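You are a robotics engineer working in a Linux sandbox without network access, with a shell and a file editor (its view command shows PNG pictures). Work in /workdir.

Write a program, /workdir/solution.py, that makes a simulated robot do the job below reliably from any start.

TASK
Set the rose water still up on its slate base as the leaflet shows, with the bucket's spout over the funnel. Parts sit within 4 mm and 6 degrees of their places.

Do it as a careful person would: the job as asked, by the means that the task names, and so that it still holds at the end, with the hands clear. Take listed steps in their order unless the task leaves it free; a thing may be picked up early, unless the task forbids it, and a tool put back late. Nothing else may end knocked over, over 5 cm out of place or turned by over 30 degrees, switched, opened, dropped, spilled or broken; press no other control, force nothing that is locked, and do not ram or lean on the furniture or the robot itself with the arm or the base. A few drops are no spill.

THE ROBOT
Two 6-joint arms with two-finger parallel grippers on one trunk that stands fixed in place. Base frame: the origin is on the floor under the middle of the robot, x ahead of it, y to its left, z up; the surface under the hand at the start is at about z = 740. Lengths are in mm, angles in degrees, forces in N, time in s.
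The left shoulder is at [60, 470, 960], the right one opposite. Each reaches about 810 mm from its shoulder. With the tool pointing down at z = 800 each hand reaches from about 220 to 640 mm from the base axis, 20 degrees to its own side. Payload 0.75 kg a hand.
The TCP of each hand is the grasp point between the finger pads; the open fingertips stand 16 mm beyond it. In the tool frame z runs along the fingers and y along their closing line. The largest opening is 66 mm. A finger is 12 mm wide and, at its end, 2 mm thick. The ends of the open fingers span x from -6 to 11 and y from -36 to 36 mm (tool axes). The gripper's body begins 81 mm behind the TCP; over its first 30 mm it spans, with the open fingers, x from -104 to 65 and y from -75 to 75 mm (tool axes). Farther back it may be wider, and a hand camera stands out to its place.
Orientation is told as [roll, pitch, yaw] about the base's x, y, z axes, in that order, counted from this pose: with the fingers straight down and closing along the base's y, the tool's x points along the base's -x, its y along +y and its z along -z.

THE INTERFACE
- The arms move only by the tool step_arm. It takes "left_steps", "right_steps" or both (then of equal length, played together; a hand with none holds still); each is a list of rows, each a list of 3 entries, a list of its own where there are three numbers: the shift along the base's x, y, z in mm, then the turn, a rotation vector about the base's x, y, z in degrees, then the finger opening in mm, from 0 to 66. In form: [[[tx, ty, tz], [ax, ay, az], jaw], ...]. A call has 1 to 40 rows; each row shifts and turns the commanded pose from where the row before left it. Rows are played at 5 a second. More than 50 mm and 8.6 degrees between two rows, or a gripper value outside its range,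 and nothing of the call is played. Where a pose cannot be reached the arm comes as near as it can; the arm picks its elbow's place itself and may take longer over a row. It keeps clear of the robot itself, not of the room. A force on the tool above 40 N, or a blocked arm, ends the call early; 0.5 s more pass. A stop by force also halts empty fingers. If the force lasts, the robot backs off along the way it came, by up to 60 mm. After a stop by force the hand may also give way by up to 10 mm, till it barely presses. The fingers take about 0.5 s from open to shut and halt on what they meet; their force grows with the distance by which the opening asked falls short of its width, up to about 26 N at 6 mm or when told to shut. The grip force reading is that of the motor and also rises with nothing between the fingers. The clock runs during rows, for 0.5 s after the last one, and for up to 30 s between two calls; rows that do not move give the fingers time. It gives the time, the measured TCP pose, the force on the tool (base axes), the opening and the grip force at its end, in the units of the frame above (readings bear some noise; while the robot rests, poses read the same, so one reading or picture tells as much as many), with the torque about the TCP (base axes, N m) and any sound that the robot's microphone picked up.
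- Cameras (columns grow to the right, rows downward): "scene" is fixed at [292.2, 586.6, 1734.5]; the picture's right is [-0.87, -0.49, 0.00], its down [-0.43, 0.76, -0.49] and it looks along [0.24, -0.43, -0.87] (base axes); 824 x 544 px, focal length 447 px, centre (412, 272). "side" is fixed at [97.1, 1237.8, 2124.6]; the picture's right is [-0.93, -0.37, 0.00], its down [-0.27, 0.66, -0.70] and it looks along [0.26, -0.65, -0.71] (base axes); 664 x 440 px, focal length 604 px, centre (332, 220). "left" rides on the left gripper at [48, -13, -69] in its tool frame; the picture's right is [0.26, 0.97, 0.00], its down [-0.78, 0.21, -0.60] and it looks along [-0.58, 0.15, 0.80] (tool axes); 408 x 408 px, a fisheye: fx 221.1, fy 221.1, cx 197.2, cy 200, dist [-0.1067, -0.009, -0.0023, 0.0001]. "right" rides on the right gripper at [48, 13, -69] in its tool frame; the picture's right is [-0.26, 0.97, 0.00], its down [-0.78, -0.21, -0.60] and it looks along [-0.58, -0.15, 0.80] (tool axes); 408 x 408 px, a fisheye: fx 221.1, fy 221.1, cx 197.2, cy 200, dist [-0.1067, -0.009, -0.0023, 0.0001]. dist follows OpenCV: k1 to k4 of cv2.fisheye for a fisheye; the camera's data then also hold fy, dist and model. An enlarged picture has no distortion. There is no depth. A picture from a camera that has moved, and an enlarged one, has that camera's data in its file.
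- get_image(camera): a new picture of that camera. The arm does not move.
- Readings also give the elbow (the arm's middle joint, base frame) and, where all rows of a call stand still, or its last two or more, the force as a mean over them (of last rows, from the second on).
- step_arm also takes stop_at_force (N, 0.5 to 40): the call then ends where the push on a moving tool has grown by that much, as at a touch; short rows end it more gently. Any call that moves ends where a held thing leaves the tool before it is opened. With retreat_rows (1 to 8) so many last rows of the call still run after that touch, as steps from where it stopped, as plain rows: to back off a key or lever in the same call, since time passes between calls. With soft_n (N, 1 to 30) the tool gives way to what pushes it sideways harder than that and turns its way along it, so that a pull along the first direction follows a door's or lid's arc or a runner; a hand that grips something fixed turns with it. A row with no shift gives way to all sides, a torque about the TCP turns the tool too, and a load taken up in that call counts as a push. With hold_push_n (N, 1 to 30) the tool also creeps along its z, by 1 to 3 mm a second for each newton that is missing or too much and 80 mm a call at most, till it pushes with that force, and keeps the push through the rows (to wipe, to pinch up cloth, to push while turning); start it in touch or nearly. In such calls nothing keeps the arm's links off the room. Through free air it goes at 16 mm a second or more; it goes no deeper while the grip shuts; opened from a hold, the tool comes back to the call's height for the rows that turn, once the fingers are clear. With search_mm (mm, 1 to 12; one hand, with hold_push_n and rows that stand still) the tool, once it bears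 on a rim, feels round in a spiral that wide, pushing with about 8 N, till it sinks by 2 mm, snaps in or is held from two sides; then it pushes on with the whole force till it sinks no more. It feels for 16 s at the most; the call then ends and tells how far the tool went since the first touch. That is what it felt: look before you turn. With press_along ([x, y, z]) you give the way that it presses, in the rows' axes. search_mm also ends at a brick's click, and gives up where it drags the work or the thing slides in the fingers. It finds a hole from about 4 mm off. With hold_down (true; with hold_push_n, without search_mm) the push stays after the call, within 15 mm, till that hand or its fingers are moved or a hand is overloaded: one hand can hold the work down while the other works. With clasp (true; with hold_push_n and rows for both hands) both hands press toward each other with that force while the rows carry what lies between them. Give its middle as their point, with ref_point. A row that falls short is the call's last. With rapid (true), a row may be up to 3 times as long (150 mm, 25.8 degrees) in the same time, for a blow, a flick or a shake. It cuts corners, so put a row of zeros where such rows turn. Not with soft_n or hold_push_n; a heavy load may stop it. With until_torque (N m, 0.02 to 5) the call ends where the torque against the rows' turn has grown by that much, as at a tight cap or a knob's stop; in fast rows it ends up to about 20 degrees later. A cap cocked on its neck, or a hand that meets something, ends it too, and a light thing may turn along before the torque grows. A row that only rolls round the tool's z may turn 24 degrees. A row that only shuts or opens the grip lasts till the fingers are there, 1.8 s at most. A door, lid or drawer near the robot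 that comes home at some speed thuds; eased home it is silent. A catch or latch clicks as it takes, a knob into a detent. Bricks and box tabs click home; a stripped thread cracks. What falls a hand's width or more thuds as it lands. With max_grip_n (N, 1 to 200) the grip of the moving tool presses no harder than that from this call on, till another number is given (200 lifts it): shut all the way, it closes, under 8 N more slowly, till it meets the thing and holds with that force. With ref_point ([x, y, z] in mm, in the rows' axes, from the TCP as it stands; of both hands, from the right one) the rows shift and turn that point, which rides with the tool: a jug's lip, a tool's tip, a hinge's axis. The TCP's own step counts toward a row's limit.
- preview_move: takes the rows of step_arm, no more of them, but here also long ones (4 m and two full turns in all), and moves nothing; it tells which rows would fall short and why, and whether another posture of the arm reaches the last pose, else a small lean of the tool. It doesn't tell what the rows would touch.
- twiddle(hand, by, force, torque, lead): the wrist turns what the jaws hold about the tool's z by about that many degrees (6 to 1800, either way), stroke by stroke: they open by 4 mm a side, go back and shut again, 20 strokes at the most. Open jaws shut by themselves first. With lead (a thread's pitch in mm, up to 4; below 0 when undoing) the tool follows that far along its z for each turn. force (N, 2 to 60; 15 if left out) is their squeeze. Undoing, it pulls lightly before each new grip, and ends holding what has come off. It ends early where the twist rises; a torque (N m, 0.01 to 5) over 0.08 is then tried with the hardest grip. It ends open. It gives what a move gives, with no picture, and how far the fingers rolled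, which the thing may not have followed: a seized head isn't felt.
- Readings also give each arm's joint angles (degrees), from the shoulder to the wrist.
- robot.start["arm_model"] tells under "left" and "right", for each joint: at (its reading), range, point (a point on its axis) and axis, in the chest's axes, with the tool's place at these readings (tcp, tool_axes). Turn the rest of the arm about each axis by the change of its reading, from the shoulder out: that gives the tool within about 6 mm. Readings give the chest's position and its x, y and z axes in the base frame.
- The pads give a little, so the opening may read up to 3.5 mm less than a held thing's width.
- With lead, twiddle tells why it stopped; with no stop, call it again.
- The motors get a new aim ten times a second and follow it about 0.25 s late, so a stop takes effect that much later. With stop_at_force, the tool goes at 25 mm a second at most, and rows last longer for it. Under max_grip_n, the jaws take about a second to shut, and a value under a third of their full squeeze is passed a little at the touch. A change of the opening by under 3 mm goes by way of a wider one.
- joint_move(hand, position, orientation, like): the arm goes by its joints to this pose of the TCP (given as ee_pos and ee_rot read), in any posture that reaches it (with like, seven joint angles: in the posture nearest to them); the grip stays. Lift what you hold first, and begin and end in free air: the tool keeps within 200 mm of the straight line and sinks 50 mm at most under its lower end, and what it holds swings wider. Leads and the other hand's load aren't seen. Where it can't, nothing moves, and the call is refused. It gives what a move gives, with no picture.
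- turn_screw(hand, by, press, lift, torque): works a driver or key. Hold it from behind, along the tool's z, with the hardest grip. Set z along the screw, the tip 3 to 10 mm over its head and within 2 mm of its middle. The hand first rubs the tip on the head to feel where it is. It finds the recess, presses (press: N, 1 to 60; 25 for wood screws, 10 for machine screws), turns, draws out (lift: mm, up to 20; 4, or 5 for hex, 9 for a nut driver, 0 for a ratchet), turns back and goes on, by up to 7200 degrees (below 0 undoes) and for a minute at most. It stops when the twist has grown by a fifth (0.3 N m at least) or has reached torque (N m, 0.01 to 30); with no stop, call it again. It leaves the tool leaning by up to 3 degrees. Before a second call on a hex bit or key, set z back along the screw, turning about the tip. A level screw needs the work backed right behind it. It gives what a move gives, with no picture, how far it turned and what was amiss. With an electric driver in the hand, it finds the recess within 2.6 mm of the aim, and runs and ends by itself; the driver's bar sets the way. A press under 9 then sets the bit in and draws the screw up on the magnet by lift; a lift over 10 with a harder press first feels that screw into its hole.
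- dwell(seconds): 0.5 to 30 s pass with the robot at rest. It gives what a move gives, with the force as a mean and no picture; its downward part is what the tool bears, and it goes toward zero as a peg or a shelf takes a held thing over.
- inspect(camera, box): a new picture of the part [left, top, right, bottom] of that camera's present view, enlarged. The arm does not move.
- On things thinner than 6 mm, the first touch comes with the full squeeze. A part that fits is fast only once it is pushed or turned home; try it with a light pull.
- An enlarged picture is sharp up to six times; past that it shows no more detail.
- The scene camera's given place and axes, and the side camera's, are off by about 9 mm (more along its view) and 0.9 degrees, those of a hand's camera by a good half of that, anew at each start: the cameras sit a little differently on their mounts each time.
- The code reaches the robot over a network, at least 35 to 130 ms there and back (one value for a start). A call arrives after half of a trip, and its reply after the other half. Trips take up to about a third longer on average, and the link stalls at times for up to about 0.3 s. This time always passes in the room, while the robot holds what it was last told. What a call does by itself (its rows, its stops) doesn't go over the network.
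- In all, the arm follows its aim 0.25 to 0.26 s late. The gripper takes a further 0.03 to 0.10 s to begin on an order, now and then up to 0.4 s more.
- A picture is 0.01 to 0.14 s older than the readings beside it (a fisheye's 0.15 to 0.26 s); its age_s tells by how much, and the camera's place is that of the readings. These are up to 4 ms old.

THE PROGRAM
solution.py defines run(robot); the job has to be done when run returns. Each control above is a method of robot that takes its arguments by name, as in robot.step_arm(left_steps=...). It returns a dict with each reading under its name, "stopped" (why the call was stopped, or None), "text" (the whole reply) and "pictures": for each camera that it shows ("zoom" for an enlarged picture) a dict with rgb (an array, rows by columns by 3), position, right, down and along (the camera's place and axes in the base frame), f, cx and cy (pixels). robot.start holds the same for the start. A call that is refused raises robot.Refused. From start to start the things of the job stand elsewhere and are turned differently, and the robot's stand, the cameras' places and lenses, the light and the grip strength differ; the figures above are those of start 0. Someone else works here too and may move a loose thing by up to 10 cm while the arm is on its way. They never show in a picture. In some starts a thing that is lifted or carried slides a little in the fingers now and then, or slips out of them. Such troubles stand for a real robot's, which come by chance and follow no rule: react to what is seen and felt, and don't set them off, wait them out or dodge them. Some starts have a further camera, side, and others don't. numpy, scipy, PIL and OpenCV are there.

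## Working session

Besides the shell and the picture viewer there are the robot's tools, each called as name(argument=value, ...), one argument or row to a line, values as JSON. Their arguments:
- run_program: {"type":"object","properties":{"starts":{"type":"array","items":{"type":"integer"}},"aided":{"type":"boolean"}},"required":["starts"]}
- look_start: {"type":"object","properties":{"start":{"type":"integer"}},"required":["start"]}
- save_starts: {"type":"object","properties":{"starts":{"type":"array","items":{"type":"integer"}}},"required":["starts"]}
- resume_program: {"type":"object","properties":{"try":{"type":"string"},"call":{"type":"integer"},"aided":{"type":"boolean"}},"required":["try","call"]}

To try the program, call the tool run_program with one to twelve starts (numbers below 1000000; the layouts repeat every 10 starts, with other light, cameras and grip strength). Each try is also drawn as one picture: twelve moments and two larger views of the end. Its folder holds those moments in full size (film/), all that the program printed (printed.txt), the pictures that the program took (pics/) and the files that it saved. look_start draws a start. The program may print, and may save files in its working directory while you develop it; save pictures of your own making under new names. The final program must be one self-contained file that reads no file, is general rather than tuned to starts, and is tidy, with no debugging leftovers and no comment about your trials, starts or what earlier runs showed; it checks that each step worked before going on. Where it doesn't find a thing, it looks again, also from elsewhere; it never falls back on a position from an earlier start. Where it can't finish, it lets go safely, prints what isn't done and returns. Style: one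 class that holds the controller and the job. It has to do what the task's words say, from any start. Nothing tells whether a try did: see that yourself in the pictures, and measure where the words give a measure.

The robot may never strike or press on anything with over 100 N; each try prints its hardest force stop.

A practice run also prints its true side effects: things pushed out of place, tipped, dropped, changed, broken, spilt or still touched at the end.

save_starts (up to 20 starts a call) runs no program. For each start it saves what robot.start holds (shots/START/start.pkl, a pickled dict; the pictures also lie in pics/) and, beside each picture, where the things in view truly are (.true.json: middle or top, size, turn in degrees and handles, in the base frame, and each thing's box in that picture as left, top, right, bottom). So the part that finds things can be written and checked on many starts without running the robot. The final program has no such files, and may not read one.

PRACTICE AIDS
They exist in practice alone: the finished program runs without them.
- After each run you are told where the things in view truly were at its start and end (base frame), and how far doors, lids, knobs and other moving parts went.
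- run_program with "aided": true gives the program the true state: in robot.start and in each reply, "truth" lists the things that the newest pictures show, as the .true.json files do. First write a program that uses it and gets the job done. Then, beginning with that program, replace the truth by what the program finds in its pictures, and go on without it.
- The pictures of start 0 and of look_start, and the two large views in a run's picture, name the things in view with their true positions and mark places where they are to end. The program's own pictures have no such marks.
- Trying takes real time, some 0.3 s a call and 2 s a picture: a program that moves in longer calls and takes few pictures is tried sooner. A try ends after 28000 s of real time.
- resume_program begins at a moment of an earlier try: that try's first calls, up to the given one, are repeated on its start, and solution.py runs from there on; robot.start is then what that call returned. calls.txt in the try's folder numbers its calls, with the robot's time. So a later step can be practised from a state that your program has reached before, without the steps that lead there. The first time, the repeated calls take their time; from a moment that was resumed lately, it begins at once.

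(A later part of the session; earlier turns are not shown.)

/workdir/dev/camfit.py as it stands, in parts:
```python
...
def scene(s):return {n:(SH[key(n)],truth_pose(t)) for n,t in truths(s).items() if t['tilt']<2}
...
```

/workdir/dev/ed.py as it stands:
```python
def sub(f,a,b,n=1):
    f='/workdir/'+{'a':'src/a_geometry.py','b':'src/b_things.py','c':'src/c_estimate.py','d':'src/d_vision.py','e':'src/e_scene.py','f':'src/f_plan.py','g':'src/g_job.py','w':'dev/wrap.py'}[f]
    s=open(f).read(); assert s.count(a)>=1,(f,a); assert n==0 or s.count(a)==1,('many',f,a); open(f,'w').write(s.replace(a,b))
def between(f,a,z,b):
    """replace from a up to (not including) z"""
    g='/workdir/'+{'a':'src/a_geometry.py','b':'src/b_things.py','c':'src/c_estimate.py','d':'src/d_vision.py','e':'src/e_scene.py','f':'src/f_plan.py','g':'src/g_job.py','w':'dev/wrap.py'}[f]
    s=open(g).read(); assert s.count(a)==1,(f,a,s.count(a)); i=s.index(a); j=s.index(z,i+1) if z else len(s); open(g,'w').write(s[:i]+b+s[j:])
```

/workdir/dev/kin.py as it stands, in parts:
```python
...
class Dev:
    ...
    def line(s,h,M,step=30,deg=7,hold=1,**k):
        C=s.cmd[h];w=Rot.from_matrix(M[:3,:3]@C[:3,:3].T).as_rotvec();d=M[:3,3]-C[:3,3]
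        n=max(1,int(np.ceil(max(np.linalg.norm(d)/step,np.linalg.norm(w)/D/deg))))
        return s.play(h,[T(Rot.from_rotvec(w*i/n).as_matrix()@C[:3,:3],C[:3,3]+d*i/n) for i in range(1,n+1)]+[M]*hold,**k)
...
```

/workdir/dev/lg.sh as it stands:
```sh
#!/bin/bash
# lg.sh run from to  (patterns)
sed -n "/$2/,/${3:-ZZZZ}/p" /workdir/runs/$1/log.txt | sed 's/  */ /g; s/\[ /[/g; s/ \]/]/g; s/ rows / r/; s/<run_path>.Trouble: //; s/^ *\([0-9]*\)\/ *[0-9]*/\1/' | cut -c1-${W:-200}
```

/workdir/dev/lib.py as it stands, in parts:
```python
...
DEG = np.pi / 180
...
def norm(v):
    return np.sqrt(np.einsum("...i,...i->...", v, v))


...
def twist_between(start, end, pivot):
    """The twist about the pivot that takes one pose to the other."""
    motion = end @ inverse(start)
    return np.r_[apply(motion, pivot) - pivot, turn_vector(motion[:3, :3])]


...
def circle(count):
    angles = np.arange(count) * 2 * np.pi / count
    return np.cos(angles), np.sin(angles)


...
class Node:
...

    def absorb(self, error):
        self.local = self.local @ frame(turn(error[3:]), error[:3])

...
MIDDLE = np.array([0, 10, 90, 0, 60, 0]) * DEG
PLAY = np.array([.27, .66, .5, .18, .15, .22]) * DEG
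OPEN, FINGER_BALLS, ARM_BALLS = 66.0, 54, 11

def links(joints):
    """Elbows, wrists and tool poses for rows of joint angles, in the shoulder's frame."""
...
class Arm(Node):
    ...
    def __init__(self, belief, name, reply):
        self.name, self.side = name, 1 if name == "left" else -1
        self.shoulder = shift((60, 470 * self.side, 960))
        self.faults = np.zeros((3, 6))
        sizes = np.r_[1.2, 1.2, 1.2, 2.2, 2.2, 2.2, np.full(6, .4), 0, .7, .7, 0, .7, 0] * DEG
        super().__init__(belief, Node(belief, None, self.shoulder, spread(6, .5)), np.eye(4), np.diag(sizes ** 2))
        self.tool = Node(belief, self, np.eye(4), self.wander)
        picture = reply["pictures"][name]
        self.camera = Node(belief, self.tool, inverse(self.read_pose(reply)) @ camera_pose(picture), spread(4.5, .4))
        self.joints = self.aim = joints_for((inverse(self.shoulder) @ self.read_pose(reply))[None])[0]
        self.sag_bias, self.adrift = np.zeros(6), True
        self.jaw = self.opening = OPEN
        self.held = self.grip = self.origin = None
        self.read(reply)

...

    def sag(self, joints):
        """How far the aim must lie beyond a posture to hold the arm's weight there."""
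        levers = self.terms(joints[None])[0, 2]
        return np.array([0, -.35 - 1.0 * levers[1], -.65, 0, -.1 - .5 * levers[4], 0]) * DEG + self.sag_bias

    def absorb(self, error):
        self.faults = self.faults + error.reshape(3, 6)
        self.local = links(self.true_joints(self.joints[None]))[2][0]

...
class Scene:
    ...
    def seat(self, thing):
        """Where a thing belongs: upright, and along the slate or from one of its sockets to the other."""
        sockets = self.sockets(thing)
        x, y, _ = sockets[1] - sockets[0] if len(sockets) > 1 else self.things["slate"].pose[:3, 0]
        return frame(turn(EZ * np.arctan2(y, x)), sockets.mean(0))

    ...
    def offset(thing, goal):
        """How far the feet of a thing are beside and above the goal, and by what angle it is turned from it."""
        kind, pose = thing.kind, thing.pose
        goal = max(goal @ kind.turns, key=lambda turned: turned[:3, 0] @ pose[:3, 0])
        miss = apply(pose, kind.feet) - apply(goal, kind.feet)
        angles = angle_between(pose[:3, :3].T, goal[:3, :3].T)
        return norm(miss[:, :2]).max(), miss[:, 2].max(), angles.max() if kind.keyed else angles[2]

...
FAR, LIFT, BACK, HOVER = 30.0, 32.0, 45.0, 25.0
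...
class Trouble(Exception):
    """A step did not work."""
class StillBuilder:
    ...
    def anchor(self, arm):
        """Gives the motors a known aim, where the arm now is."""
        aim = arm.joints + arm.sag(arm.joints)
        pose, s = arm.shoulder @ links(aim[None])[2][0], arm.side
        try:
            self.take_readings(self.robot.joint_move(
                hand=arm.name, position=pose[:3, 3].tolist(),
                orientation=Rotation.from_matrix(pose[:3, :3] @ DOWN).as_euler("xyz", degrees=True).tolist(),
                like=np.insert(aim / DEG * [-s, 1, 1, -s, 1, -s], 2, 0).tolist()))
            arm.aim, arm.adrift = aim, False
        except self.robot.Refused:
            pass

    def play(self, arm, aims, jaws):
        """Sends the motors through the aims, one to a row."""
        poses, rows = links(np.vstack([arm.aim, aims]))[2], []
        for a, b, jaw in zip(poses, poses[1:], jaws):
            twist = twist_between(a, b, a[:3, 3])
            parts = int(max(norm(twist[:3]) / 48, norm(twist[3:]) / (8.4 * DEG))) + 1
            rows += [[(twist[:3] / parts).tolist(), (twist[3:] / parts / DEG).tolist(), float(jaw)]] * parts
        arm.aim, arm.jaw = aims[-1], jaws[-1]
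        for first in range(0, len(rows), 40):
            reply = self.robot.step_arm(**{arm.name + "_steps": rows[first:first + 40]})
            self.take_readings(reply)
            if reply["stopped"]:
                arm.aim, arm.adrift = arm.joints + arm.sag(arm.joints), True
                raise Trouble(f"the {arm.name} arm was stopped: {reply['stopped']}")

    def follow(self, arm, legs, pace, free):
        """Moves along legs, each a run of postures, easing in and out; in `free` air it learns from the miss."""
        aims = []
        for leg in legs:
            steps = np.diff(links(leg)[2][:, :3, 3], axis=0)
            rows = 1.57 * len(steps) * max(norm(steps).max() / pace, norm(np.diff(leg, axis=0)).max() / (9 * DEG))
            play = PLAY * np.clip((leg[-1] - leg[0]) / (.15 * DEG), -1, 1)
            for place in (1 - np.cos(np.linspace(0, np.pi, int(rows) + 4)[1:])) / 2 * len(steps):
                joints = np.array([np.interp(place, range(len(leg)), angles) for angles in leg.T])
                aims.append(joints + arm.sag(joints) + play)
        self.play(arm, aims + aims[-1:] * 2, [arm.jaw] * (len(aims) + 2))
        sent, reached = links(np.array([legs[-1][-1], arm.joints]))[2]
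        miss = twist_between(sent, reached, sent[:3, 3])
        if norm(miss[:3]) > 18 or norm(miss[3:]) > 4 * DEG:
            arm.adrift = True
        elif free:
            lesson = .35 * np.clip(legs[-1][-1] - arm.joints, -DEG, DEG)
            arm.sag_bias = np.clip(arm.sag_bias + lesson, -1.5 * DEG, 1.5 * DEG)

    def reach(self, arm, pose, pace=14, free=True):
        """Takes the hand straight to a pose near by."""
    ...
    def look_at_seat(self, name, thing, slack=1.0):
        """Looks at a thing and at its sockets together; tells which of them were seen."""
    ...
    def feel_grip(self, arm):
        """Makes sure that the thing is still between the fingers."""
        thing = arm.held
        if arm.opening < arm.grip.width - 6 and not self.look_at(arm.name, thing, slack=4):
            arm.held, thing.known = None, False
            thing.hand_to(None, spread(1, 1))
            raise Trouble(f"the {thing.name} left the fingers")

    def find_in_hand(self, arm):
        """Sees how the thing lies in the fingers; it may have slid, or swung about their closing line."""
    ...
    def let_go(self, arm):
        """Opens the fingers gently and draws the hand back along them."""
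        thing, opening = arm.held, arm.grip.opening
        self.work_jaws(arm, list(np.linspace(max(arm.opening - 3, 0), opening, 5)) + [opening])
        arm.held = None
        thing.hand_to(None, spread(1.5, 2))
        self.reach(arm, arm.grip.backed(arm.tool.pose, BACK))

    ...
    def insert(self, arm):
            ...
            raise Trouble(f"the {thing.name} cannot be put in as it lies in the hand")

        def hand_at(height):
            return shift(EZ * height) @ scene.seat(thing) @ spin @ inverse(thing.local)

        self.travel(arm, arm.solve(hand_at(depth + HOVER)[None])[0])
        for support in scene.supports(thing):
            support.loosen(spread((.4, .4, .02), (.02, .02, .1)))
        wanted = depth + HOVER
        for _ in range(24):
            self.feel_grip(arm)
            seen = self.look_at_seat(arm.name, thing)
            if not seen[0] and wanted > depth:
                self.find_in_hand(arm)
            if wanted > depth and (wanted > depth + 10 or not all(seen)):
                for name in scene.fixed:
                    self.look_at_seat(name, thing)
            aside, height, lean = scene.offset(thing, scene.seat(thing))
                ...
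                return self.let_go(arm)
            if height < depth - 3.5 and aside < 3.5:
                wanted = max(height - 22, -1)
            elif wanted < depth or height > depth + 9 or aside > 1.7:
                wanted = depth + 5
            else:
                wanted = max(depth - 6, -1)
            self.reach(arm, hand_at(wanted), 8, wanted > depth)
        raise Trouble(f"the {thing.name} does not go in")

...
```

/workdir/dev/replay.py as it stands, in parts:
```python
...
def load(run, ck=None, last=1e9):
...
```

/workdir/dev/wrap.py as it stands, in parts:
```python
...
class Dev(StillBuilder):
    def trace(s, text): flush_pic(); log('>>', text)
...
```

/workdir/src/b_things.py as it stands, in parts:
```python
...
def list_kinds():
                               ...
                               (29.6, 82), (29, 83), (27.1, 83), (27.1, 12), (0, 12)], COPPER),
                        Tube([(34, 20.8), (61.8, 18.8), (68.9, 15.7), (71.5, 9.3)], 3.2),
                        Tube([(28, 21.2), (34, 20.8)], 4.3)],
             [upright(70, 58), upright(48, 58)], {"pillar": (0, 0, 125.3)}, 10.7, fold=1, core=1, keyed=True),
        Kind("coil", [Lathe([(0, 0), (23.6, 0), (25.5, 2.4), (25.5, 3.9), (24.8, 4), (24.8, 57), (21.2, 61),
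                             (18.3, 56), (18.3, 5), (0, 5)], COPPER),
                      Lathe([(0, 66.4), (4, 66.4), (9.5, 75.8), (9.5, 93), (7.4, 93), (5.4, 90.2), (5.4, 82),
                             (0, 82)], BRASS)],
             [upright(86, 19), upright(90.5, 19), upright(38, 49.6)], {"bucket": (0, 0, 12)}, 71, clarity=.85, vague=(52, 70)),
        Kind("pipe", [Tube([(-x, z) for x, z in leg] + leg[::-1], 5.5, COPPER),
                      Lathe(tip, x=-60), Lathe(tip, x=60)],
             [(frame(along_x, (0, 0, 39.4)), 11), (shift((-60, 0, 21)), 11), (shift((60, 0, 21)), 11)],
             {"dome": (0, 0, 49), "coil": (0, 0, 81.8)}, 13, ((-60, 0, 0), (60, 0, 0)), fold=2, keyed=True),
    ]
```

View /workdir/view/a.png

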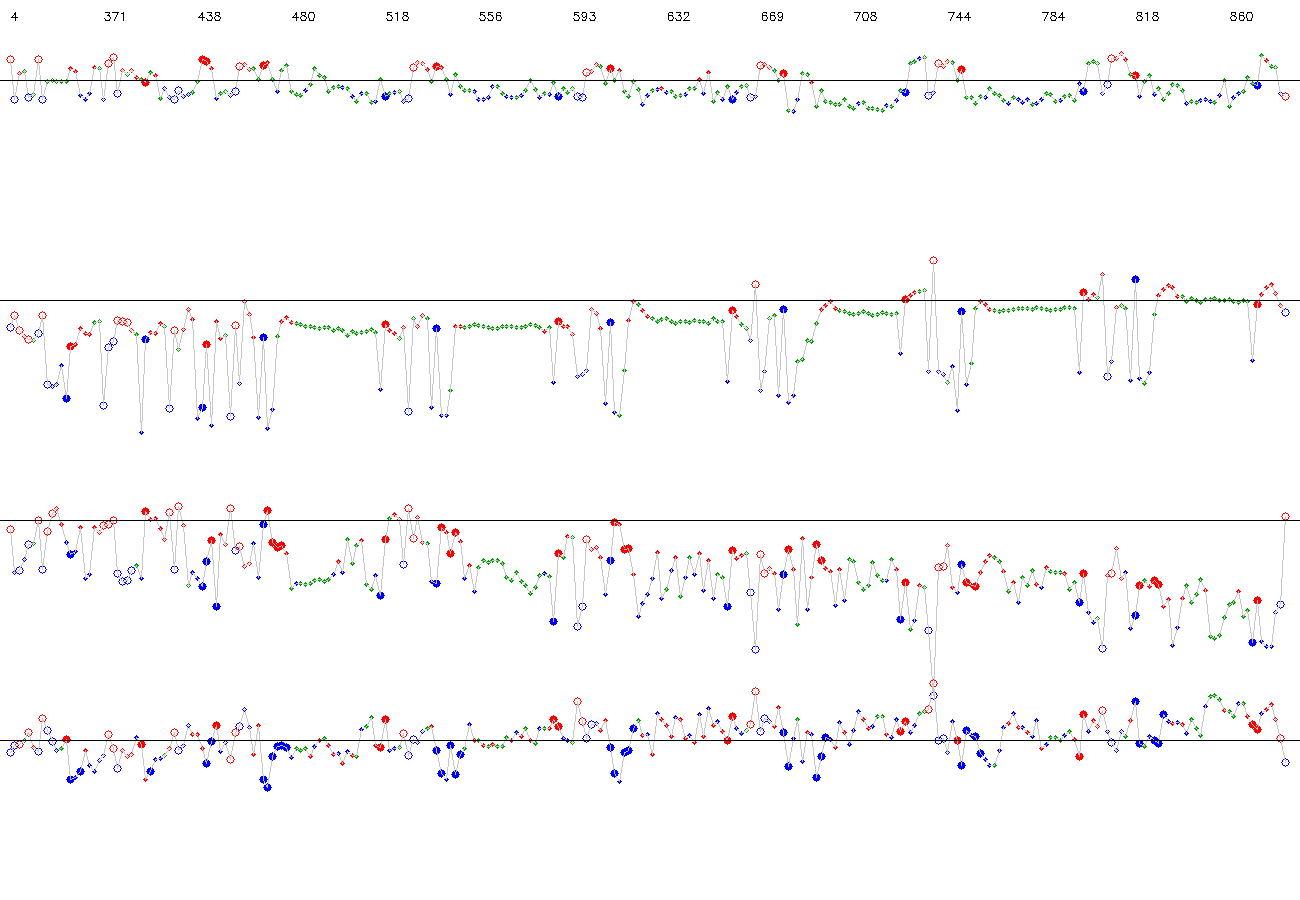

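```bash
cd /workdir/dev; export OMP_NUM_THREADS=1 OPENBLAS_NUM_THREADS=1; cat > t_fric4.py <<'E'
from lib import *
import pickle
np.set_printoptions(precision=2, suppress=True, linewidth=200)
D=pickle.load(open('/tmp/fric.pkl','rb'))
def jac(q):
    T=links(np.vstack([q,q+1e-4*np.eye(6)]))[2]; return np.array([twist_between(T[0],t,T[0][:3,3]) for t in T[1:]]).T/1e-4
im=np.full((900,1300,3),255,'u1')
for run,h in (('013_start57','right'),('013_start57','left'),('013_start52','left'),('013_start54','right'),('013_start55','right')):
    M=[m for m in D[run] if m['h']==h]; X=[];Y=[];N=[]
    for m in M:
        A=m['A']*DEG; q=m['q']*DEG; q0=m['q0']*DEG
        if len(A)<6: continue
        s=np.clip((A[-1]-A[max(0,len(A)-8)])/(.1*DEG),-1,1); ok=(np.abs(q-q0)>.08*DEG)&(s*(q-q0)>0)&(np.abs(s)==1)
        if not ok[:3].all(): continue
        el,wr,T=(x[0] for x in links(q[None])); out=np.r_[np.cos(q[0]),np.sin(q[0]),0]
        L1=(.25*el+.55*wr+.2*T[:3,3])@out/500; L2=(.7*wr+.3*T[:3,3]-el)@out/350; L4=(T[:3,3]-wr)@out/200
        J=jac(q)*DEG; held=m['jaw']==0
        cols=[J[:,0]*s[0],J[:,1]*L1,J[:,1]*s[1]*L1,J[:,2]*L2,J[:,2]*s[2]*L2,J[:,3]*s[3],J[:,4]*L4,J[:,4]*s[4],J[:,5]*s[5]]
        X.append(np.array(cols).T); Y.append(twist_between(T,links(A[-1:])[2][0],T[:3,3])); N.append(m['n'])
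    X=np.array(X);Y=np.array(Y); W=np.array([1,1,1,100,100,100.]); w=np.ones(len(Y))
    for _ in range(6):
        c=np.linalg.lstsq((X*W[:,None]*w[:,None,None]).reshape(-1,X.shape[2]),(Y*W*w[:,None]).ravel(),rcond=None)[0]; R=Y-X@c; w=1/np.sqrt(1+(norm(R[:,:3])/2)**2)
    print(run[-2:],h,len(Y),c,'mad',1.48*np.median(np.abs(R),0)*[1,1,1,57,57,57])
    if run=='013_start57' and h=='right' or run=='013_start52':
        y0=0 if '57' in run else 450
        for i,r in enumerate(R):
            for k in range(3):
                cv2.circle(im,(int(10+i*1280/len(R)),int(y0+120-r[k]*15)),3,[(0,0,255),(0,160,0),(255,0,0)][k],-1)
                cv2.circle(im,(int(10+i*1280/len(R)),int(y0+340-r[k+3]/DEG*60)),3,[(0,0,255),(0,160,0),(255,0,0)][k],-1)
        for y in(120,340): cv2.line(im,(0,y0+y),(1300,y0+y),(0,0,0))
cv2.imwrite('/workdir/view/a.png',im)
E
python t_fric4.py
```

```text
57 right 62 [ 0.32 -1.39  0.82 -0.85  0.54  0.18 -0.05  0.13  0.29] mad [0.95 0.89 1.23 0.19 0.23 0.19]
57 left 40 [ 0.36 -1.48  0.86 -0.5   0.52  0.09 -0.32  0.19  0.23] mad [0.93 0.95 0.86 0.32 0.17 0.14]
52 left 113 [ 0.31 -1.77  0.82 -0.52  0.31  0.15 -0.15  0.09  0.14] mad [0.99 0.84 1.53 0.23 0.27 0.17]
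54 right 47 [ 0.28 -1.71  0.85 -0.32  0.52  0.13 -0.22  0.14  0.23] mad [0.97 0.85 0.95 0.17 0.17 0.17]
55 right 72 [ 0.36 -1.59  0.91 -0.52  0.46  0.13 -0.34  0.05  0.37] mad [0.78 1.4  1.17 0.25 0.39 0.23]
```

View /workdir/view/a.png

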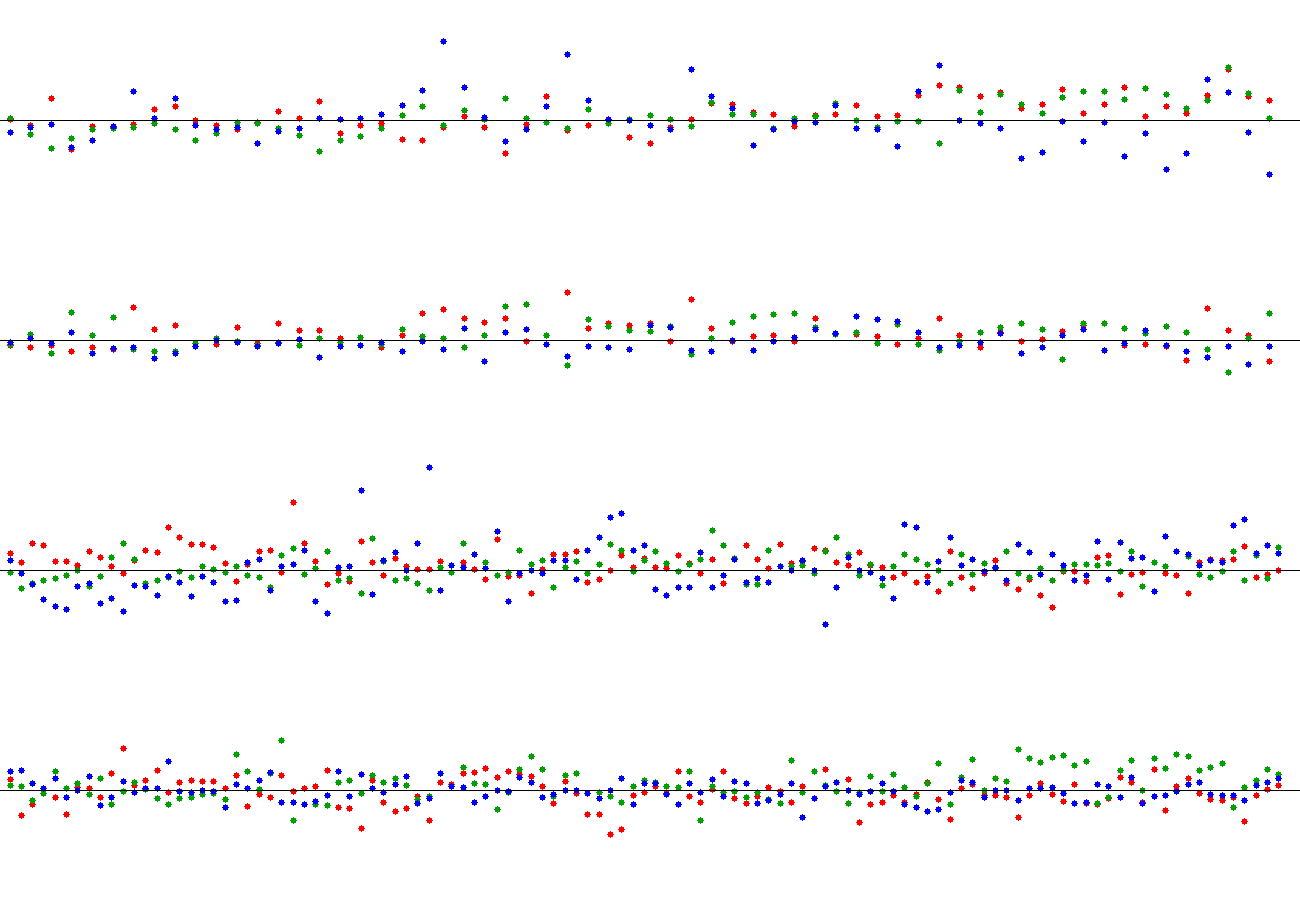

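```bash
cd /workdir/dev; export OMP_NUM_THREADS=1 OPENBLAS_NUM_THREADS=1; W=160 ./lg.sh 013_start54 'CHECKPOINT bucket' | head; grep "found bucket" ../runs/013_start54/log.txt; cat > t_b.py <<'E'
from replay import *
m,b,r=load('013_start54','bucket'); t=b.scene.things['bucket']; np.set_printoptions(precision=2); print(t.pose, t.centre)
import json,glob
print([x for f in glob.glob('/workdir/shots/4/pics/*scene.true.json') for x in json.load(open(f))['things'] if 'bucket' in x['name']])
E
python t_b.py; ls ../runs/013_start54/film | head -20; cat t_plan.py
```

```text
1946 >> CHECKPOINT bucket call 592
2259 planned bucket None
2259 0593_scene | slate + q0.72 s0.23 x6 d0.0 | bucket + q0.61 s1.00 x4 d0.0 | coil + q0.66 s0.64 x1 d0.0 | pipe ? q0.00 s0.00
2259 >> TROUBLE the bucket is not in its place
2294 #594 r r40 pos [112.9 -218.5 1040.2] F [0.8 2.6 1.9] w 65.8 
2295 #595 r r2 pos [112.8 -218.7 1040.] F [1.5 3.1 2.] w 65.8 
 134/ 34 >> found bucket L1 [ 686.1 -307.2  791.4] tilt 85 q0.48 -> True 0.56
[[  -0.17   -0.3     0.94  662.22]
 [  -0.44   -0.83   -0.35 -293.15]
 [   0.88   -0.47    0.01  768.72]
 [   0.      0.      0.      1.  ]] [ 697.17 -317.59  788.9 ]
[{'name': 'cooling bucket', 'centre': [712.0, -288.0, 764.0], 'size': [105.0, 59.0, 83.0], 'yaw': 70.0, 'tilt': 90, 'foot_top_z': [725.0, 803.0], 'box': [372, 117, 410, 159]}]
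00_0s.png
01_44s.png
02_101s.png
03_140s.png
04_176s.png
05_248s.png
06_311s.png
07_435s.png
08_548s.png
09_684s.png
10_946s.png
11_1012s.png
from t_common import *
# offline planning on true upright poses
for s in map(int,sys.argv[1:]):
    st=pickle.load(open(f'../shots/{s}/start.pkl','rb'));sc=Scene(st);pl=Planner(sc);pl.floor=TABLE;tr=truths(s)
    for n,t in sc.things.items():
        if n in tr:
            R=about('ZX',[tr[n]['yaw']*DEG,tr[n]['tilt']*DEG]);P=t.shape.point@R.T
            t.put(frame(R,np.array(tr[n]['centre'])-(np.r_[(R@t.shape.centre)[:2],0]+[0,0,(P[:,2].min()+P[:,2].max())/2])),spread(1,1))
    sc.things['leaflet'].put(frame(turn(-EZ*np.pi/2),(700,250 if s!=8 else 430,740)),spread(1,1))
    for a in sc.arms:a.joints=pl.rest_postures(a)[0];a.absorb(np.zeros(18))
    out=[];t0=time.time()
    for t in sc.parts:
        if not t.known:out.append(t.name+' n/a');t.put(sc.seat(t),spread(1,1));continue
        r=pl.plan(t)
        if r is None:out.append(t.name[:4]+' NONE')
        else:
            arm,g,tool,stop=r;path=pl.route(arm,arm.solve(g.backed(tool,BACK)[None])[0],g.opening)
            out.append('%s %s%.0f/%.1f%s%s'%(t.name[:4],arm.name[0],g.tilt/DEG,g.cost+g.rise*10,'' if stop is None else str(stop[:2,3].astype(int)),'' if path is not None else ' NOWAY'))
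        t.put(sc.seat(t),spread(1,1))
    print(s,'%.0fs'%(time.time()-t0),', '.join(out),flush=True)
```

```bash
cd /workdir/dev; export OMP_NUM_THREADS=1 OPENBLAS_NUM_THREADS=1; cat mont.py; python - <<'E'
import cv2,numpy as np
a=cv2.imread('/workdir/runs/013_start54/ov/0593_scene.jpg'); print(a.shape)
b=cv2.imread('/workdir/runs/013_start54/film/11_1012s.png'); print(b.shape)
h=560; f=lambda i: cv2.resize(i,(int(i.shape[1]*h/i.shape[0]),h),interpolation=cv2.INTER_CUBIC)
cv2.imwrite('/workdir/view/a.png',np.hstack([f(a),f(b)]))
E
```

```text
import sys,cv2,numpy as np,glob
run=sys.argv[1]; names=sys.argv[2:]; H=520
ims=[]
for n in names:
    f=sorted(glob.glob(f'/workdir/runs/{run}/ov/{int(n):04d}_*'))[0]; i=cv2.imread(f)
    if i.shape[1]>i.shape[0]*1.2: w=i.shape[0]; x=(i.shape[1]-w)//2; i=i[:,x:x+w]
    i=cv2.resize(i,(H,H),interpolation=cv2.INTER_CUBIC); i=(255*(i/255.)**.75).astype('u1'); cv2.putText(i,f.split('/')[-1][:-4],(5,20),0,.7,(0,255,255),2); ims.append(i)
c=min(3,len(ims)); ims+=[0*ims[0]]*(-len(ims)%c)
cv2.imwrite('/workdir/view/a.png',np.vstack([np.hstack(ims[k:k+c]) for k in range(0,len(ims),c)]))
(544, 824, 3)
(400, 640, 3)
```

View /workdir/view/a.png

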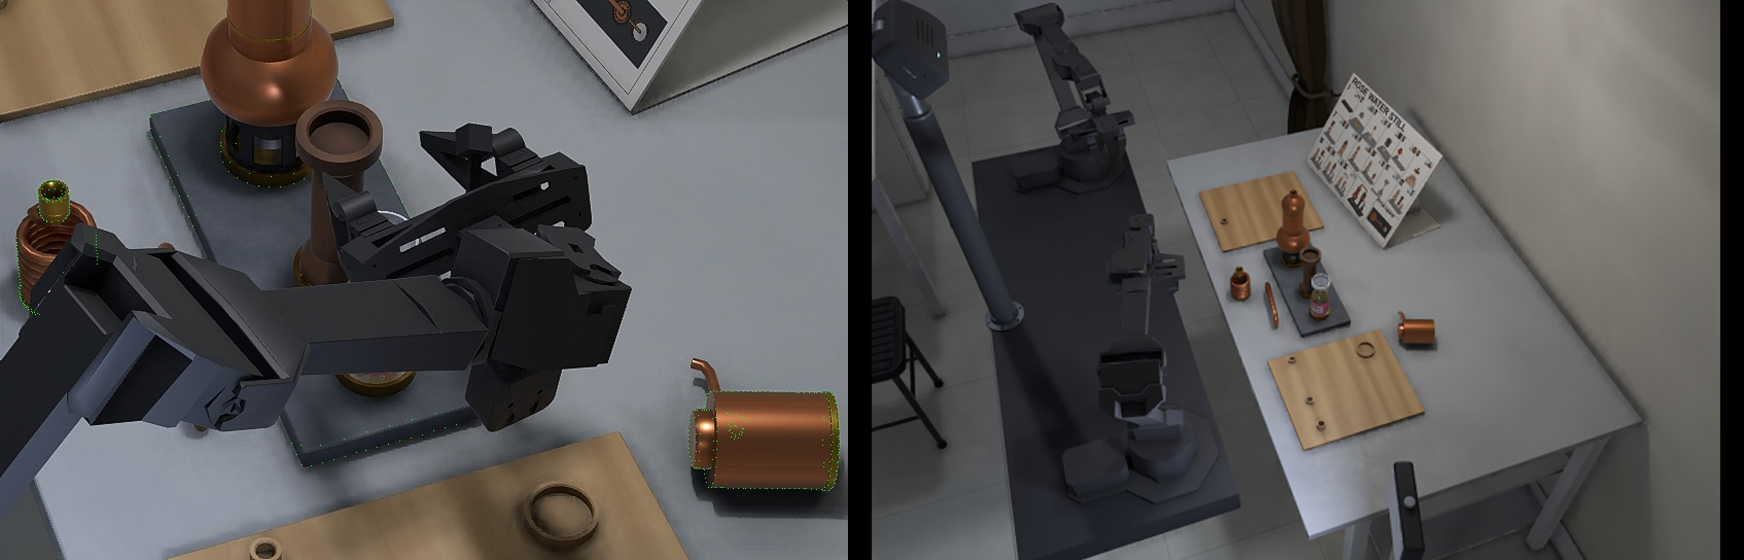

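```bash
cd /workdir; cat src/d_vision.py
```

```text
# ---------------------------------------------------------------------- vision
# Poses in this section are in the camera's frame; twists are in its axes, about the shape's centre.

BINS = 8


class Picture:
    """An undistorted picture, the camera node that took it, and the patch of table to search in it."""

    def __init__(self, data, camera, patch=None):
        self.patch = patch
        self.camera, self.f, self.middle = camera, data["f"], np.array([data["cx"], data["cy"]])
        self.rgb = np.ascontiguousarray(data["rgb"])
        self.size = np.array(self.rgb.shape[1::-1])
        colours = self.rgb.astype("f4")
        grey = colours.mean(2, keepdims=True)
        self.tones = cv2.GaussianBlur(np.concatenate([grey, 1.7 * (colours - grey)], 2), (0, 0), .6)
        self.made, self.explained = {}, set()

    def pixels(self, points):
        return self.f * points[..., :2] / np.maximum(points[..., 2:], 1) + self.middle

    def shows(self, points, margin=3):
        pixels = self.pixels(points)
        return np.all((pixels > margin) & (pixels < self.size - margin), -1) & (points[..., 2] > 20)

    @cached_property
    def edges(self):
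        """For each of BINS directions, how clearly each pixel lies on an edge across it, from 0 to 127."""
        smooth = cv2.GaussianBlur(self.tones, (0, 0), .7)
        dx, dy = (cv2.Sobel(smooth, -1, *order, scale=1 / 8) for order in ((1, 0), (0, 1)))
        light = (smooth[..., 0] + 12) ** -2
        xx, xy, yy = (np.einsum("ijk,ijk->ij", a, b) * light for a, b in ((dx, dx), (dx, dy), (dy, dy)))
        power = xx + yy
        gain = 127 / .4 / (power + max(.015 ** 2, 9 * float(np.median(power[::4, ::4]))))
        return [(np.maximum((xx - yy) * cos + 2 * xy * sin - .6 * power, 0) * gain).astype("u1")
                for cos, sin in np.transpose(circle(BINS)).tolist()]

    def erase(self, mask):
        """Leaves the edges under the mask out of all later searches."""
        self.edges, self.made = [edge * ~mask for edge in self.edges], {}

    def edge_maps(self, blur):
        """For each direction, stacked, how near an edge across it is, less what is usual around."""
        if blur not in self.made:
            maps = []
            for edge in self.edges:
                near = cv2.GaussianBlur(cv2.dilate(edge, np.ones((blur + 1, blur + 1))), (0, 0), .7 * blur)
                usual = cv2.blur(near, (8 * blur + 9,) * 2)
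                maps.append(np.pad(cv2.addWeighted(near, 1, usual, -.7, 0, dtype=cv2.CV_8S), 1))
            self.made[blur] = np.vstack(maps)
        return self.made[blur]

    def agreement(self, x, y, normals, blur):
        """For each column of pixel places, how well edges with these normals, one to a row, are met there."""
        (height, width), maps = self.rgb.shape[:2], self.edge_maps(blur)
        bins = (np.round(np.arctan2(normals[:, 1], normals[:, 0]) / np.pi * BINS) % BINS).astype("i4")
        index = (np.clip(y, -1, height) + 1).astype("i4") * (width + 2) + (np.clip(x, -1, width) + 1).astype("i4")
        return maps.take(index + bins[:, None] * (height + 2) * (width + 2)).sum(0, "i4") / (127 * len(x))

    def busy(self, points, radius):
        """Whether there are edges enough around each point for a thing of this radius."""
        reach = radius * self.f / np.median(points[:, 2])
        total = cv2.boxFilter((np.max(self.edges, 0) > 50).astype("f4"), -1, (int(2 * reach) + 1,) * 2, normalize=False)
        x, y = np.clip(self.pixels(points), 0, self.size - 1).astype(int).T
        return total[y, x] > 8 * reach

    def crossings(self, pixels, normals, reach):
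        """Along each normal, the offsets at which an edge crosses it squarely, and how clear each is."""
        offsets = np.arange(-np.ceil(reach) - 1, np.ceil(reach) + 1.1, .5)
        line, along = pixels[:, None] + offsets[:, None] * normals[:, None] - .5, normals[:, None, ::-1] * [1, -1]
        strips = [cv2.remap(self.tones, (line + side * along).astype("f4"), None, cv2.INTER_LINEAR,
                            borderMode=cv2.BORDER_REPLICATE) for side in (-1.5, 0, 1.5)]
        mean = sum(strips) / 3
        slope, skewed = norm(mean[:, 2:] - mean[:, :-2]), norm(strips[2] - strips[0])[:, 2:-2] / 3
        before, here, after = slope[:, :-2], slope[:, 1:-1], slope[:, 2:]
        between = np.clip(.25 * (after - before) / (2 * here - after - before + 1e-6), -.3, .3)
        contrast = here / (mean[:, 2:-2, 0] + 12)
        clear = (here >= after) & (here > before)
        clear = clear * contrast ** 2 / (contrast ** 2 + .035 ** 2) * np.exp(-.5 * (skewed / (.35 * here + .3)) ** 2)
        best = np.argsort(-clear, 1)[:, :6]
        return np.take_along_axis(offsets[2:-2] + between, best, 1), np.take_along_axis(clear, best, 1)

    def colour_miss(self, shape, pose, hidden):
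        """How far the hues at the shape's place are from its own."""
        eye, misses = inverse(pose)[:3, 3], [0.0]
        for colour, points, normals in shape.patches:
            points = points[np.sum(unit(eye - points) * normals, 1) > .25]
            points = apply(pose, points[~shape.hides(points, eye, -.3)])
            points = points[self.shows(points) & ~hidden(points)]
            if len(points) >= 8:
                seen = self.rgb[tuple(self.pixels(points).astype(int).T[::-1])] + 6.0
                hue, own = np.median(seen / seen.sum(1, keepdims=True), 0) - 1 / 3, colour - 1 / 3
                misses.append(norm(hue - own * np.clip(hue @ own / (own @ own), .75, 1.45)))
        return max(misses)


class Outline:
    """The edges that a shape at some pose draws in a picture."""

    def __init__(self, picture, shape, pose, hidden, count):
        index, outer, share = shape.contour(inverse(pose)[:3, 3], count,
                                            hidden and (lambda points: picture.shows(apply(pose, points))))
        points, pieces = apply(pose, shape.point[index]), shape.piece[index] @ pose[:3, :3].T
        keep = ~hidden(points) if hidden and len(points) else np.ones(len(points), bool)
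        self.share, self.centre = share * keep.sum() / max(len(keep), 1), apply(pose, shape.centre)
        self.points, self.outer, self.pixels = points[keep], outer[keep], picture.pixels(points[keep])
        self.normals = unit(picture.pixels(self.points + .1 * pieces[keep]) - self.pixels)[:, ::-1] * [1, -1]
        self.scale = picture.f / self.points[:, 2]

    def motion(self, directions):
        """Pixels that each edge moves along its direction for each unit of a twist."""
        depth = -np.sum(directions * self.points[:, :2], 1) / self.points[:, 2]
        pull = np.c_[directions, depth] * self.scale[:, None]
        return np.c_[pull, cross(self.points - self.centre, pull)]


class Fit:
    """A shape's pose as one picture shows it, with how sure and how good that is."""

    def __init__(self, picture, shape, guess, covariance, hidden, pose):
        self.quality = self.share = 0.0
        pivot, stiffness = apply(guess, shape.centre), np.linalg.inv(covariance)
        for widths in ((2.5, 2.5, 2, 2, 1.5, 1.5), (1.5, 1.5, 1.2, 1, 1, 1), (1, .8, .7, .7, .7, .7)):
            outline = Outline(picture, shape, pose, hidden, 170)
            if len(outline.points) < 12:
                return
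            offsets, clear = picture.crossings(outline.pixels, outline.normals, 3 * widths[0] + 4)
            rows, twist = outline.motion(outline.normals), np.zeros(6)
            gone = lever(apply(pose, shape.centre) - pivot) @ twist_between(guess, pose, pivot)
            trust = np.where(outline.outer, 1, .6) / (.3 ** 2 + (.15 * outline.scale) ** 2)
            trust *= 40 * np.sqrt(outline.share) / len(trust)
            for width in widths:
                width = np.hypot(width, .15 * outline.scale)[:, None]
                misses = offsets - (rows @ twist)[:, None]
                chances = clear * np.exp(-.5 * (misses / width) ** 2)
                met = chances.sum(1)
                weighted = rows.T * trust * met / (met + .15)
                self.information = weighted @ rows
                self.pull = weighted @ (np.sum(chances * misses, 1) / (met + 1e-9))
                step = np.linalg.solve(self.information + stiffness, self.pull - stiffness @ (gone + twist))
                twist, self.pull = twist + step, self.pull - self.information @ step
            pose = nudge(pose, twist, outline.centre)
        misses = (offsets - (rows @ twist)[:, None]) / (1.2 * width)
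        found = [np.max(clear * np.exp(-.5 * (misses - aside) ** 2), 1).mean() for aside in (0, -5, -3.5, 3.5, 5)]
        self.quality = (found[0] - np.mean(found[1:])) / (1 - np.mean(found[1:])) / shape.clarity
        self.pose, self.share, self.outline = pose, outline.share, outline


def fit_near(picture, shape, guess, covariance, hidden, tries=2):
    """The best fit of the shape among the poses that the covariance allows around the guess."""
    outline = Outline(picture, shape, guess, hidden, 60)
    poses, chance = [guess], np.random.default_rng(0)
    if len(outline.points) >= 12:
        root = np.linalg.cholesky(covariance)
        across, down = ((outline.motion(0 * outline.normals + axis) @ root).astype("f4") for axis in np.eye(2))
        sway = np.sqrt(np.mean(np.sum(across ** 2 + down ** 2, 1)) / 2)
        if sway > 1.5:
            blur = 2 if sway < 25 else 4
            x, y = outline.pixels.T[..., None].astype("f4")
            sideways = (outline.motion(outline.normals) @ root).astype("f4")
            values, axes = np.linalg.eigh(sideways.T @ sideways / len(x))
            draws = 1.2 * chance.standard_normal((int(np.clip(12 * sway ** 2, 400, 6000)), 6), "f4")
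            for stride in (4, 3, 2, 1.5, 1, 0):
                scores = picture.agreement(x + across @ draws.T, y + down @ draws.T, outline.normals, blur)
                draws, best = draws[np.argsort(.004 * np.sum(draws ** 2, 1) - scores)[:500]], []
                while len(draws) and len(best) < 12:
                    best.append(draws[0])
                    draws = draws[((draws - draws[0]) @ axes) ** 2 @ values > blur ** 2]
                jitter = axes * np.minimum(.3 * stride * blur / np.sqrt(np.abs(values) + 1e-9), .2 * stride)
                draws = np.vstack([best, np.repeat(best, 50, 0)
                                   + chance.standard_normal((50 * len(best), 6), "f4") @ jitter.T]).astype("f4")
            poses = [nudge(guess, root @ draw, outline.centre) for draw in best[:tries]] + poses * int(sway < 4)
    return max((Fit(picture, shape, guess, covariance, hidden, pose) for pose in poses), key=lambda fit: fit.quality)


def scan(picture, shape, rests, places):
    """Slides the shape over the places (x, y, z) in each rest pose; gives each place's best score and pose."""
    eye, view = picture.camera.pose[:3, 3], inverse(picture.camera.pose)
    scores, best = np.full(len(places), -1.0), np.zeros(len(places), int)
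    sights = unit(places - eye)[:, :2]
    cells = np.floor((sights - sights.min(0)) / .3) @ [1, 100]
    blur = 2 if shape.radius < 100 else 4
    for cell in np.unique(cells):
        group = np.flatnonzero(cells == cell)
        middle = places[group].mean(0)
        steps = (places[group] - middle) @ view[:3, :3].T
        steps = np.c_[steps[:, :2] * picture.f + steps[:, 2:] * picture.middle, steps[:, 2]].T.astype("f4", "C")
        for number, rest in enumerate(rests):
            outline = Outline(picture, shape, view @ shift(middle) @ rest, None, 30)
            points = (np.c_[outline.pixels, np.ones(len(outline.pixels))] * outline.points[:, 2:]).T.astype("f4")
            for first in range(0, len(group), 2000):
                x, y, z = steps[:, None, first:first + 2000] + points[..., None]
                score, some = picture.agreement(x / z, y / z, outline.normals, blur), group[first:first + 2000]
                better = score > scores[some]
                scores[some[better]], best[some[better]] = score[better], number
    return scores, best
```

```bash
cd /workdir; sed -n '/^class Tube/,$p' src/a_geometry.py; cat dev/ed.py
```

```text
class Tube(Solid):
    """A round tube along a path of (x, z) points in the plane y = 0."""

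    def __init__(self, path, radius, colour=None):
        self.radius, self.plan = radius, Plan(np.array(path, float), False)
        path = np.insert(np.array(path, float), 1, 0, axis=1)
        legs = unit(np.diff(path, axis=0))
        across = cross(EY, unit(np.vstack([legs[:1], legs]) + np.vstack([legs, legs[-1:]])))
        cos, sin = circle(24)
        loops = path[:, None] + radius * (cos[:, None] * across[:, None] + sin[:, None] * EY)
        super().__init__(np.concatenate([0 * loops[:1] + path[0], loops, 0 * loops[:1] + path[-1]]), colour)

    def distance(self, x, y, z):
        return np.sqrt(self.plan.distance(x, z) ** 2 + y ** 2) - self.radius


class Block(Solid):
    """A convex solid through loops of as many corners each."""

    def __init__(self, loops, colour=None):
        loops = np.array(loops, float)
        if cross(loops[0, 1] - loops[0, 0], loops[0, 2] - loops[0, 1]) @ (loops[-1, 0] - loops[0, 0]) < 0:
            loops = loops[:, ::-1]
        caps = 0 * loops + loops.mean(1, keepdims=True)
        super().__init__(np.concatenate([caps[:1], loops, caps[-1:]]), colour)
        planes = np.unique(ConvexHull(loops.reshape(-1, 3)).equations.round(5), axis=0)
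        self.normals, self.heights = planes[:, :3], planes[:, 3:]

    def distance(self, x, y, z):
        return (self.normals @ np.array([x, y, z]) + self.heights).max(0)

    def cuts(self, points, rays, lengths, margin):
        rate = self.normals @ rays.T + 1e-9
        meet = (margin - self.normals @ points.T - self.heights) / rate
        return np.where(rate < 0, meet, .8).max(0) < np.where(rate > 0, meet, lengths).min(0)


def box(xs, ys, zs, colour=None, pose=np.eye(4)):
    loops = [[(xs[i], ys[j], z) for i, j in ((0, 0), (1, 0), (1, 1), (0, 1))] for z in zs]
    return Block(apply(pose, np.array(loops, float)), colour)


def grid_faces(grid):
    """The four corners of each face of a surface grid, and its normal, as long as twice its area."""
    beside = np.roll(grid, -1, 1)
    return np.stack([grid[:-1], beside[:-1], grid[1:], beside[1:]], 2), cross(beside[1:] - grid[:-1],
                                                                                 grid[1:] - beside[:-1])


def grid_edges(grid):
    """Both ends of each edge of a surface grid, and the normals of its two faces."""
    beside, normal = np.roll(grid, -1, 1), unit(grid_faces(grid)[1])
    pairs = ((grid[:-1], grid[1:-1]), (grid[1:], beside[1:-1]), (normal, normal[:-1]),
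             (np.roll(normal, 1, 1), normal[1:]))
    return [np.concatenate([along.reshape(-1, 3), around.reshape(-1, 3)]) for along, around in pairs]


def evenly(sizes, count):
    """Indices that pick `count` items evenly by their sizes."""
    total = np.cumsum(sizes)
    return np.searchsorted(total, (np.arange(count) + .5) / count * total[-1])


class Shape:
    """A rigid union of solids, with short pieces of all its edges.

    `clarity` is how well those show; between the two heights `vague` they are not to be relied on.
    """

    def __init__(self, solids, step=1.5, clarity=1.0, vague=(0, 0)):
        self.solids, self.clarity = solids, clarity
        edges = [grid_edges(solid.grid) for solid in solids]
        start, end, face_a, face_b = (np.concatenate(column) for column in zip(*edges))
        length, bend = norm(end - start), np.sum(face_a * face_b, 1)
        count = np.ceil(length / step).astype(int) * (bend < .9999)
        edge = np.repeat(np.arange(len(count)), count)
        share = (np.arange(len(edge)) - np.repeat(np.cumsum(count) - count, count) + .5) / count[edge]
        self.point = start[edge] + share[:, None] * (end - start)[edge]
        self.piece = (end - start)[edge] / count[edge, None]
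        self.faces, self.sharp = np.array([face_a[edge], face_b[edge]], "f4"), bend[edge] < np.cos(28 * DEG)
        self.heights = np.sum(self.faces * self.point, 2).astype("f4")
        self.centre, self.half = (start.min(0) + start.max(0)) / 2, np.ptp(start, axis=0) / 2
        self.radius = norm(start - self.centre).max()
        self.true = (self.point[:, 2] <= vague[0]) | (self.point[:, 2] >= vague[1])

    @cached_property
    def patches(self):
        """For each coloured solid: its colour, points all over it and their normals."""
        found, chance = [], np.random.default_rng(0)
        for solid in self.solids:
            if solid.colour:
                corners, normals = grid_faces(solid.grid)
                pick = evenly(norm(normals).ravel(), 150)
                points = np.sum(corners.reshape(-1, 4, 3)[pick] * chance.dirichlet([.6] * 4, len(pick))[..., None], 1)
                found.append((np.array(solid.colour), points, unit(normals.reshape(-1, 3)[pick])))
        return found

    def distance(self, points):
        x, y, z = points.T
        return np.min([solid.distance(x, y, z) for solid in self.solids], axis=0)

    def hides(self, points, eye, margin):
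        """Which of the lines from the points to the eye come nearer to the shape than the margin."""
        rays, lengths = unit(eye - points), norm(eye - points) - 15
        return np.any([solid.cuts(points, rays, lengths, margin) for solid in self.solids], axis=0)

    def contour(self, eye, count, wanted=None):
        """About `count` wanted edge pieces that show from the eye, which lie on an outline, and the share wanted."""
        a, b = self.faces @ eye.astype("f4") > self.heights
        index = np.flatnonzero(self.true & ((a != b) | (self.sharp & a & b)))
        sizes = norm(cross(self.piece[index], unit(eye - self.point[index]))) * np.where(a != b, 1, .5)[index]
        kept = sizes * wanted(self.point[index]) if wanted else sizes
        index = index[np.unique(evenly(kept, 2 * count))]
        index = index[~self.hides(self.point[index], eye, -.3)]
        return index, (a != b)[index], kept.sum() / sizes.sum()
def sub(f,a,b,n=1):
    f='/workdir/'+{'a':'src/a_geometry.py','b':'src/b_things.py','c':'src/c_estimate.py','d':'src/d_vision.py','e':'src/e_scene.py','f':'src/f_plan.py','g':'src/g_job.py','w':'dev/wrap.py'}[f]
    s=open(f).read(); assert s.count(a)>=1,(f,a); assert n==0 or s.count(a)==1,('many',f,a); open(f,'w').write(s.replace(a,b))
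def between(f,a,z,b):
    """replace from a up to (not including) z"""
    g='/workdir/'+{'a':'src/a_geometry.py','b':'src/b_things.py','c':'src/c_estimate.py','d':'src/d_vision.py','e':'src/e_scene.py','f':'src/f_plan.py','g':'src/g_job.py','w':'dev/wrap.py'}[f]
    s=open(g).read(); assert s.count(a)==1,(f,a,s.count(a)); i=s.index(a); j=s.index(z,i+1) if z else len(s); open(g,'w').write(s[:i]+b+s[j:])
```

```bash
cd /workdir/dev; export OMP_NUM_THREADS=1 OPENBLAS_NUM_THREADS=1; python - <<'E'
from ed import *
sub('c','PLAY = np.array([.27, .66, .5, .18, .15, .22]) * DEG\n','')
between('c','    def sag(self, joints):','    def absorb(self, error):\n        self.faults','''    def aim_for(self, joints, way=0):
        """The aim that holds the arm's weight at a posture, and overcomes each joint's friction in its `way`."""
        elbow, wrist, tool = (link[0] for link in links(joints[None]))
        out = np.array([np.cos(joints[0]), np.sin(joints[0]), 0])
        elbow, wrist, tool = elbow @ out, wrist @ out, tool[:3, 3] @ out
        loads = np.array([1, (.25 * elbow + .55 * wrist + .2 * tool) / 500, (.7 * wrist + .3 * tool - elbow) / 350,
                          1, (tool - wrist) / 200, 1])
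        friction = np.maximum(np.abs(loads) * [.33, .86, .48, .14, .12, .25], .12)
        return joints + self.bias + (way * friction - loads * [0, 1.55, .52, 0, .22, 0]) * DEG

''')
sub('c','self.sag_bias, self.adrift','self.bias, self.adrift')
sub('g','aim = arm.joints + arm.sag(arm.joints)\n','aim = arm.aim_for(arm.joints)\n')
sub('g','arm.aim, arm.adrift = arm.joints + arm.sag(arm.joints), True','arm.aim, arm.adrift = arm.aim_for(arm.joints), True')
sub('g','play = PLAY * np.clip((leg[-1] - leg[0]) / (.15 * DEG), -1, 1)','way = np.clip((leg[-1] - leg[len(leg) // 2]) / (.07 * DEG), -1, 1)')
sub('g','aims.append(joints + arm.sag(joints) + play)','aims.append(arm.aim_for(joints, way))')
sub('g','arm.sag_bias = np.clip(arm.sag_bias + lesson, -1.5 * DEG, 1.5 * DEG)','arm.bias = np.clip(arm.bias + lesson, -2 * DEG, 2 * DEG)')
sub('b','{"bucket": (0, 0, 12)}, 71,','{"bucket": (0, 0, 14.2)}, 68.8,')
between('g','        wanted = depth + HOVER\n','        raise Trouble(f"the {thing.name} does not go in")','''        wanted, stalls, height = depth + HOVER, 0, np.inf
        for _ in range(24):
            self.feel_grip(arm)
            seen = self.look_at_seat(arm.name, thing)
            if not seen[0] and wanted > depth:
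                self.find_in_hand(arm)
            if wanted > depth and (wanted > depth + 10 or not all(seen)):
                for name in scene.fixed:
                    self.look_at_seat(name, thing)
            before, (aside, height, lean) = height, scene.offset(thing, scene.seat(thing))
            self.trace(f"wanted {wanted:.1f} aside {aside:.1f} height {height:.1f} lean {lean / DEG:.1f} seen {seen}")
            inside = height < depth - 3 and aside < 3.5
            stalls = (stalls + 1) * (wanted < depth and (height > before - 1 or not inside))
            if aside < 3.5 and height < (1.5 if stalls < 1 + (not inside) else 3.2):
                return self.let_go(arm)
            if stalls:
                wanted = wanted - 5 if stalls < 2 + inside and aside < 2.5 + inside else max(height + 8, depth + 5 * (not inside))
            elif inside:
                wanted = max(height - 22, -2)
            else:
                wanted = depth + 5 if height > depth + 9 or aside > 1.8 else depth - 7
            self.reach(arm, hand_at(wanted), 8, wanted > depth)
''')
E
echo
```

```text
(no output)
```

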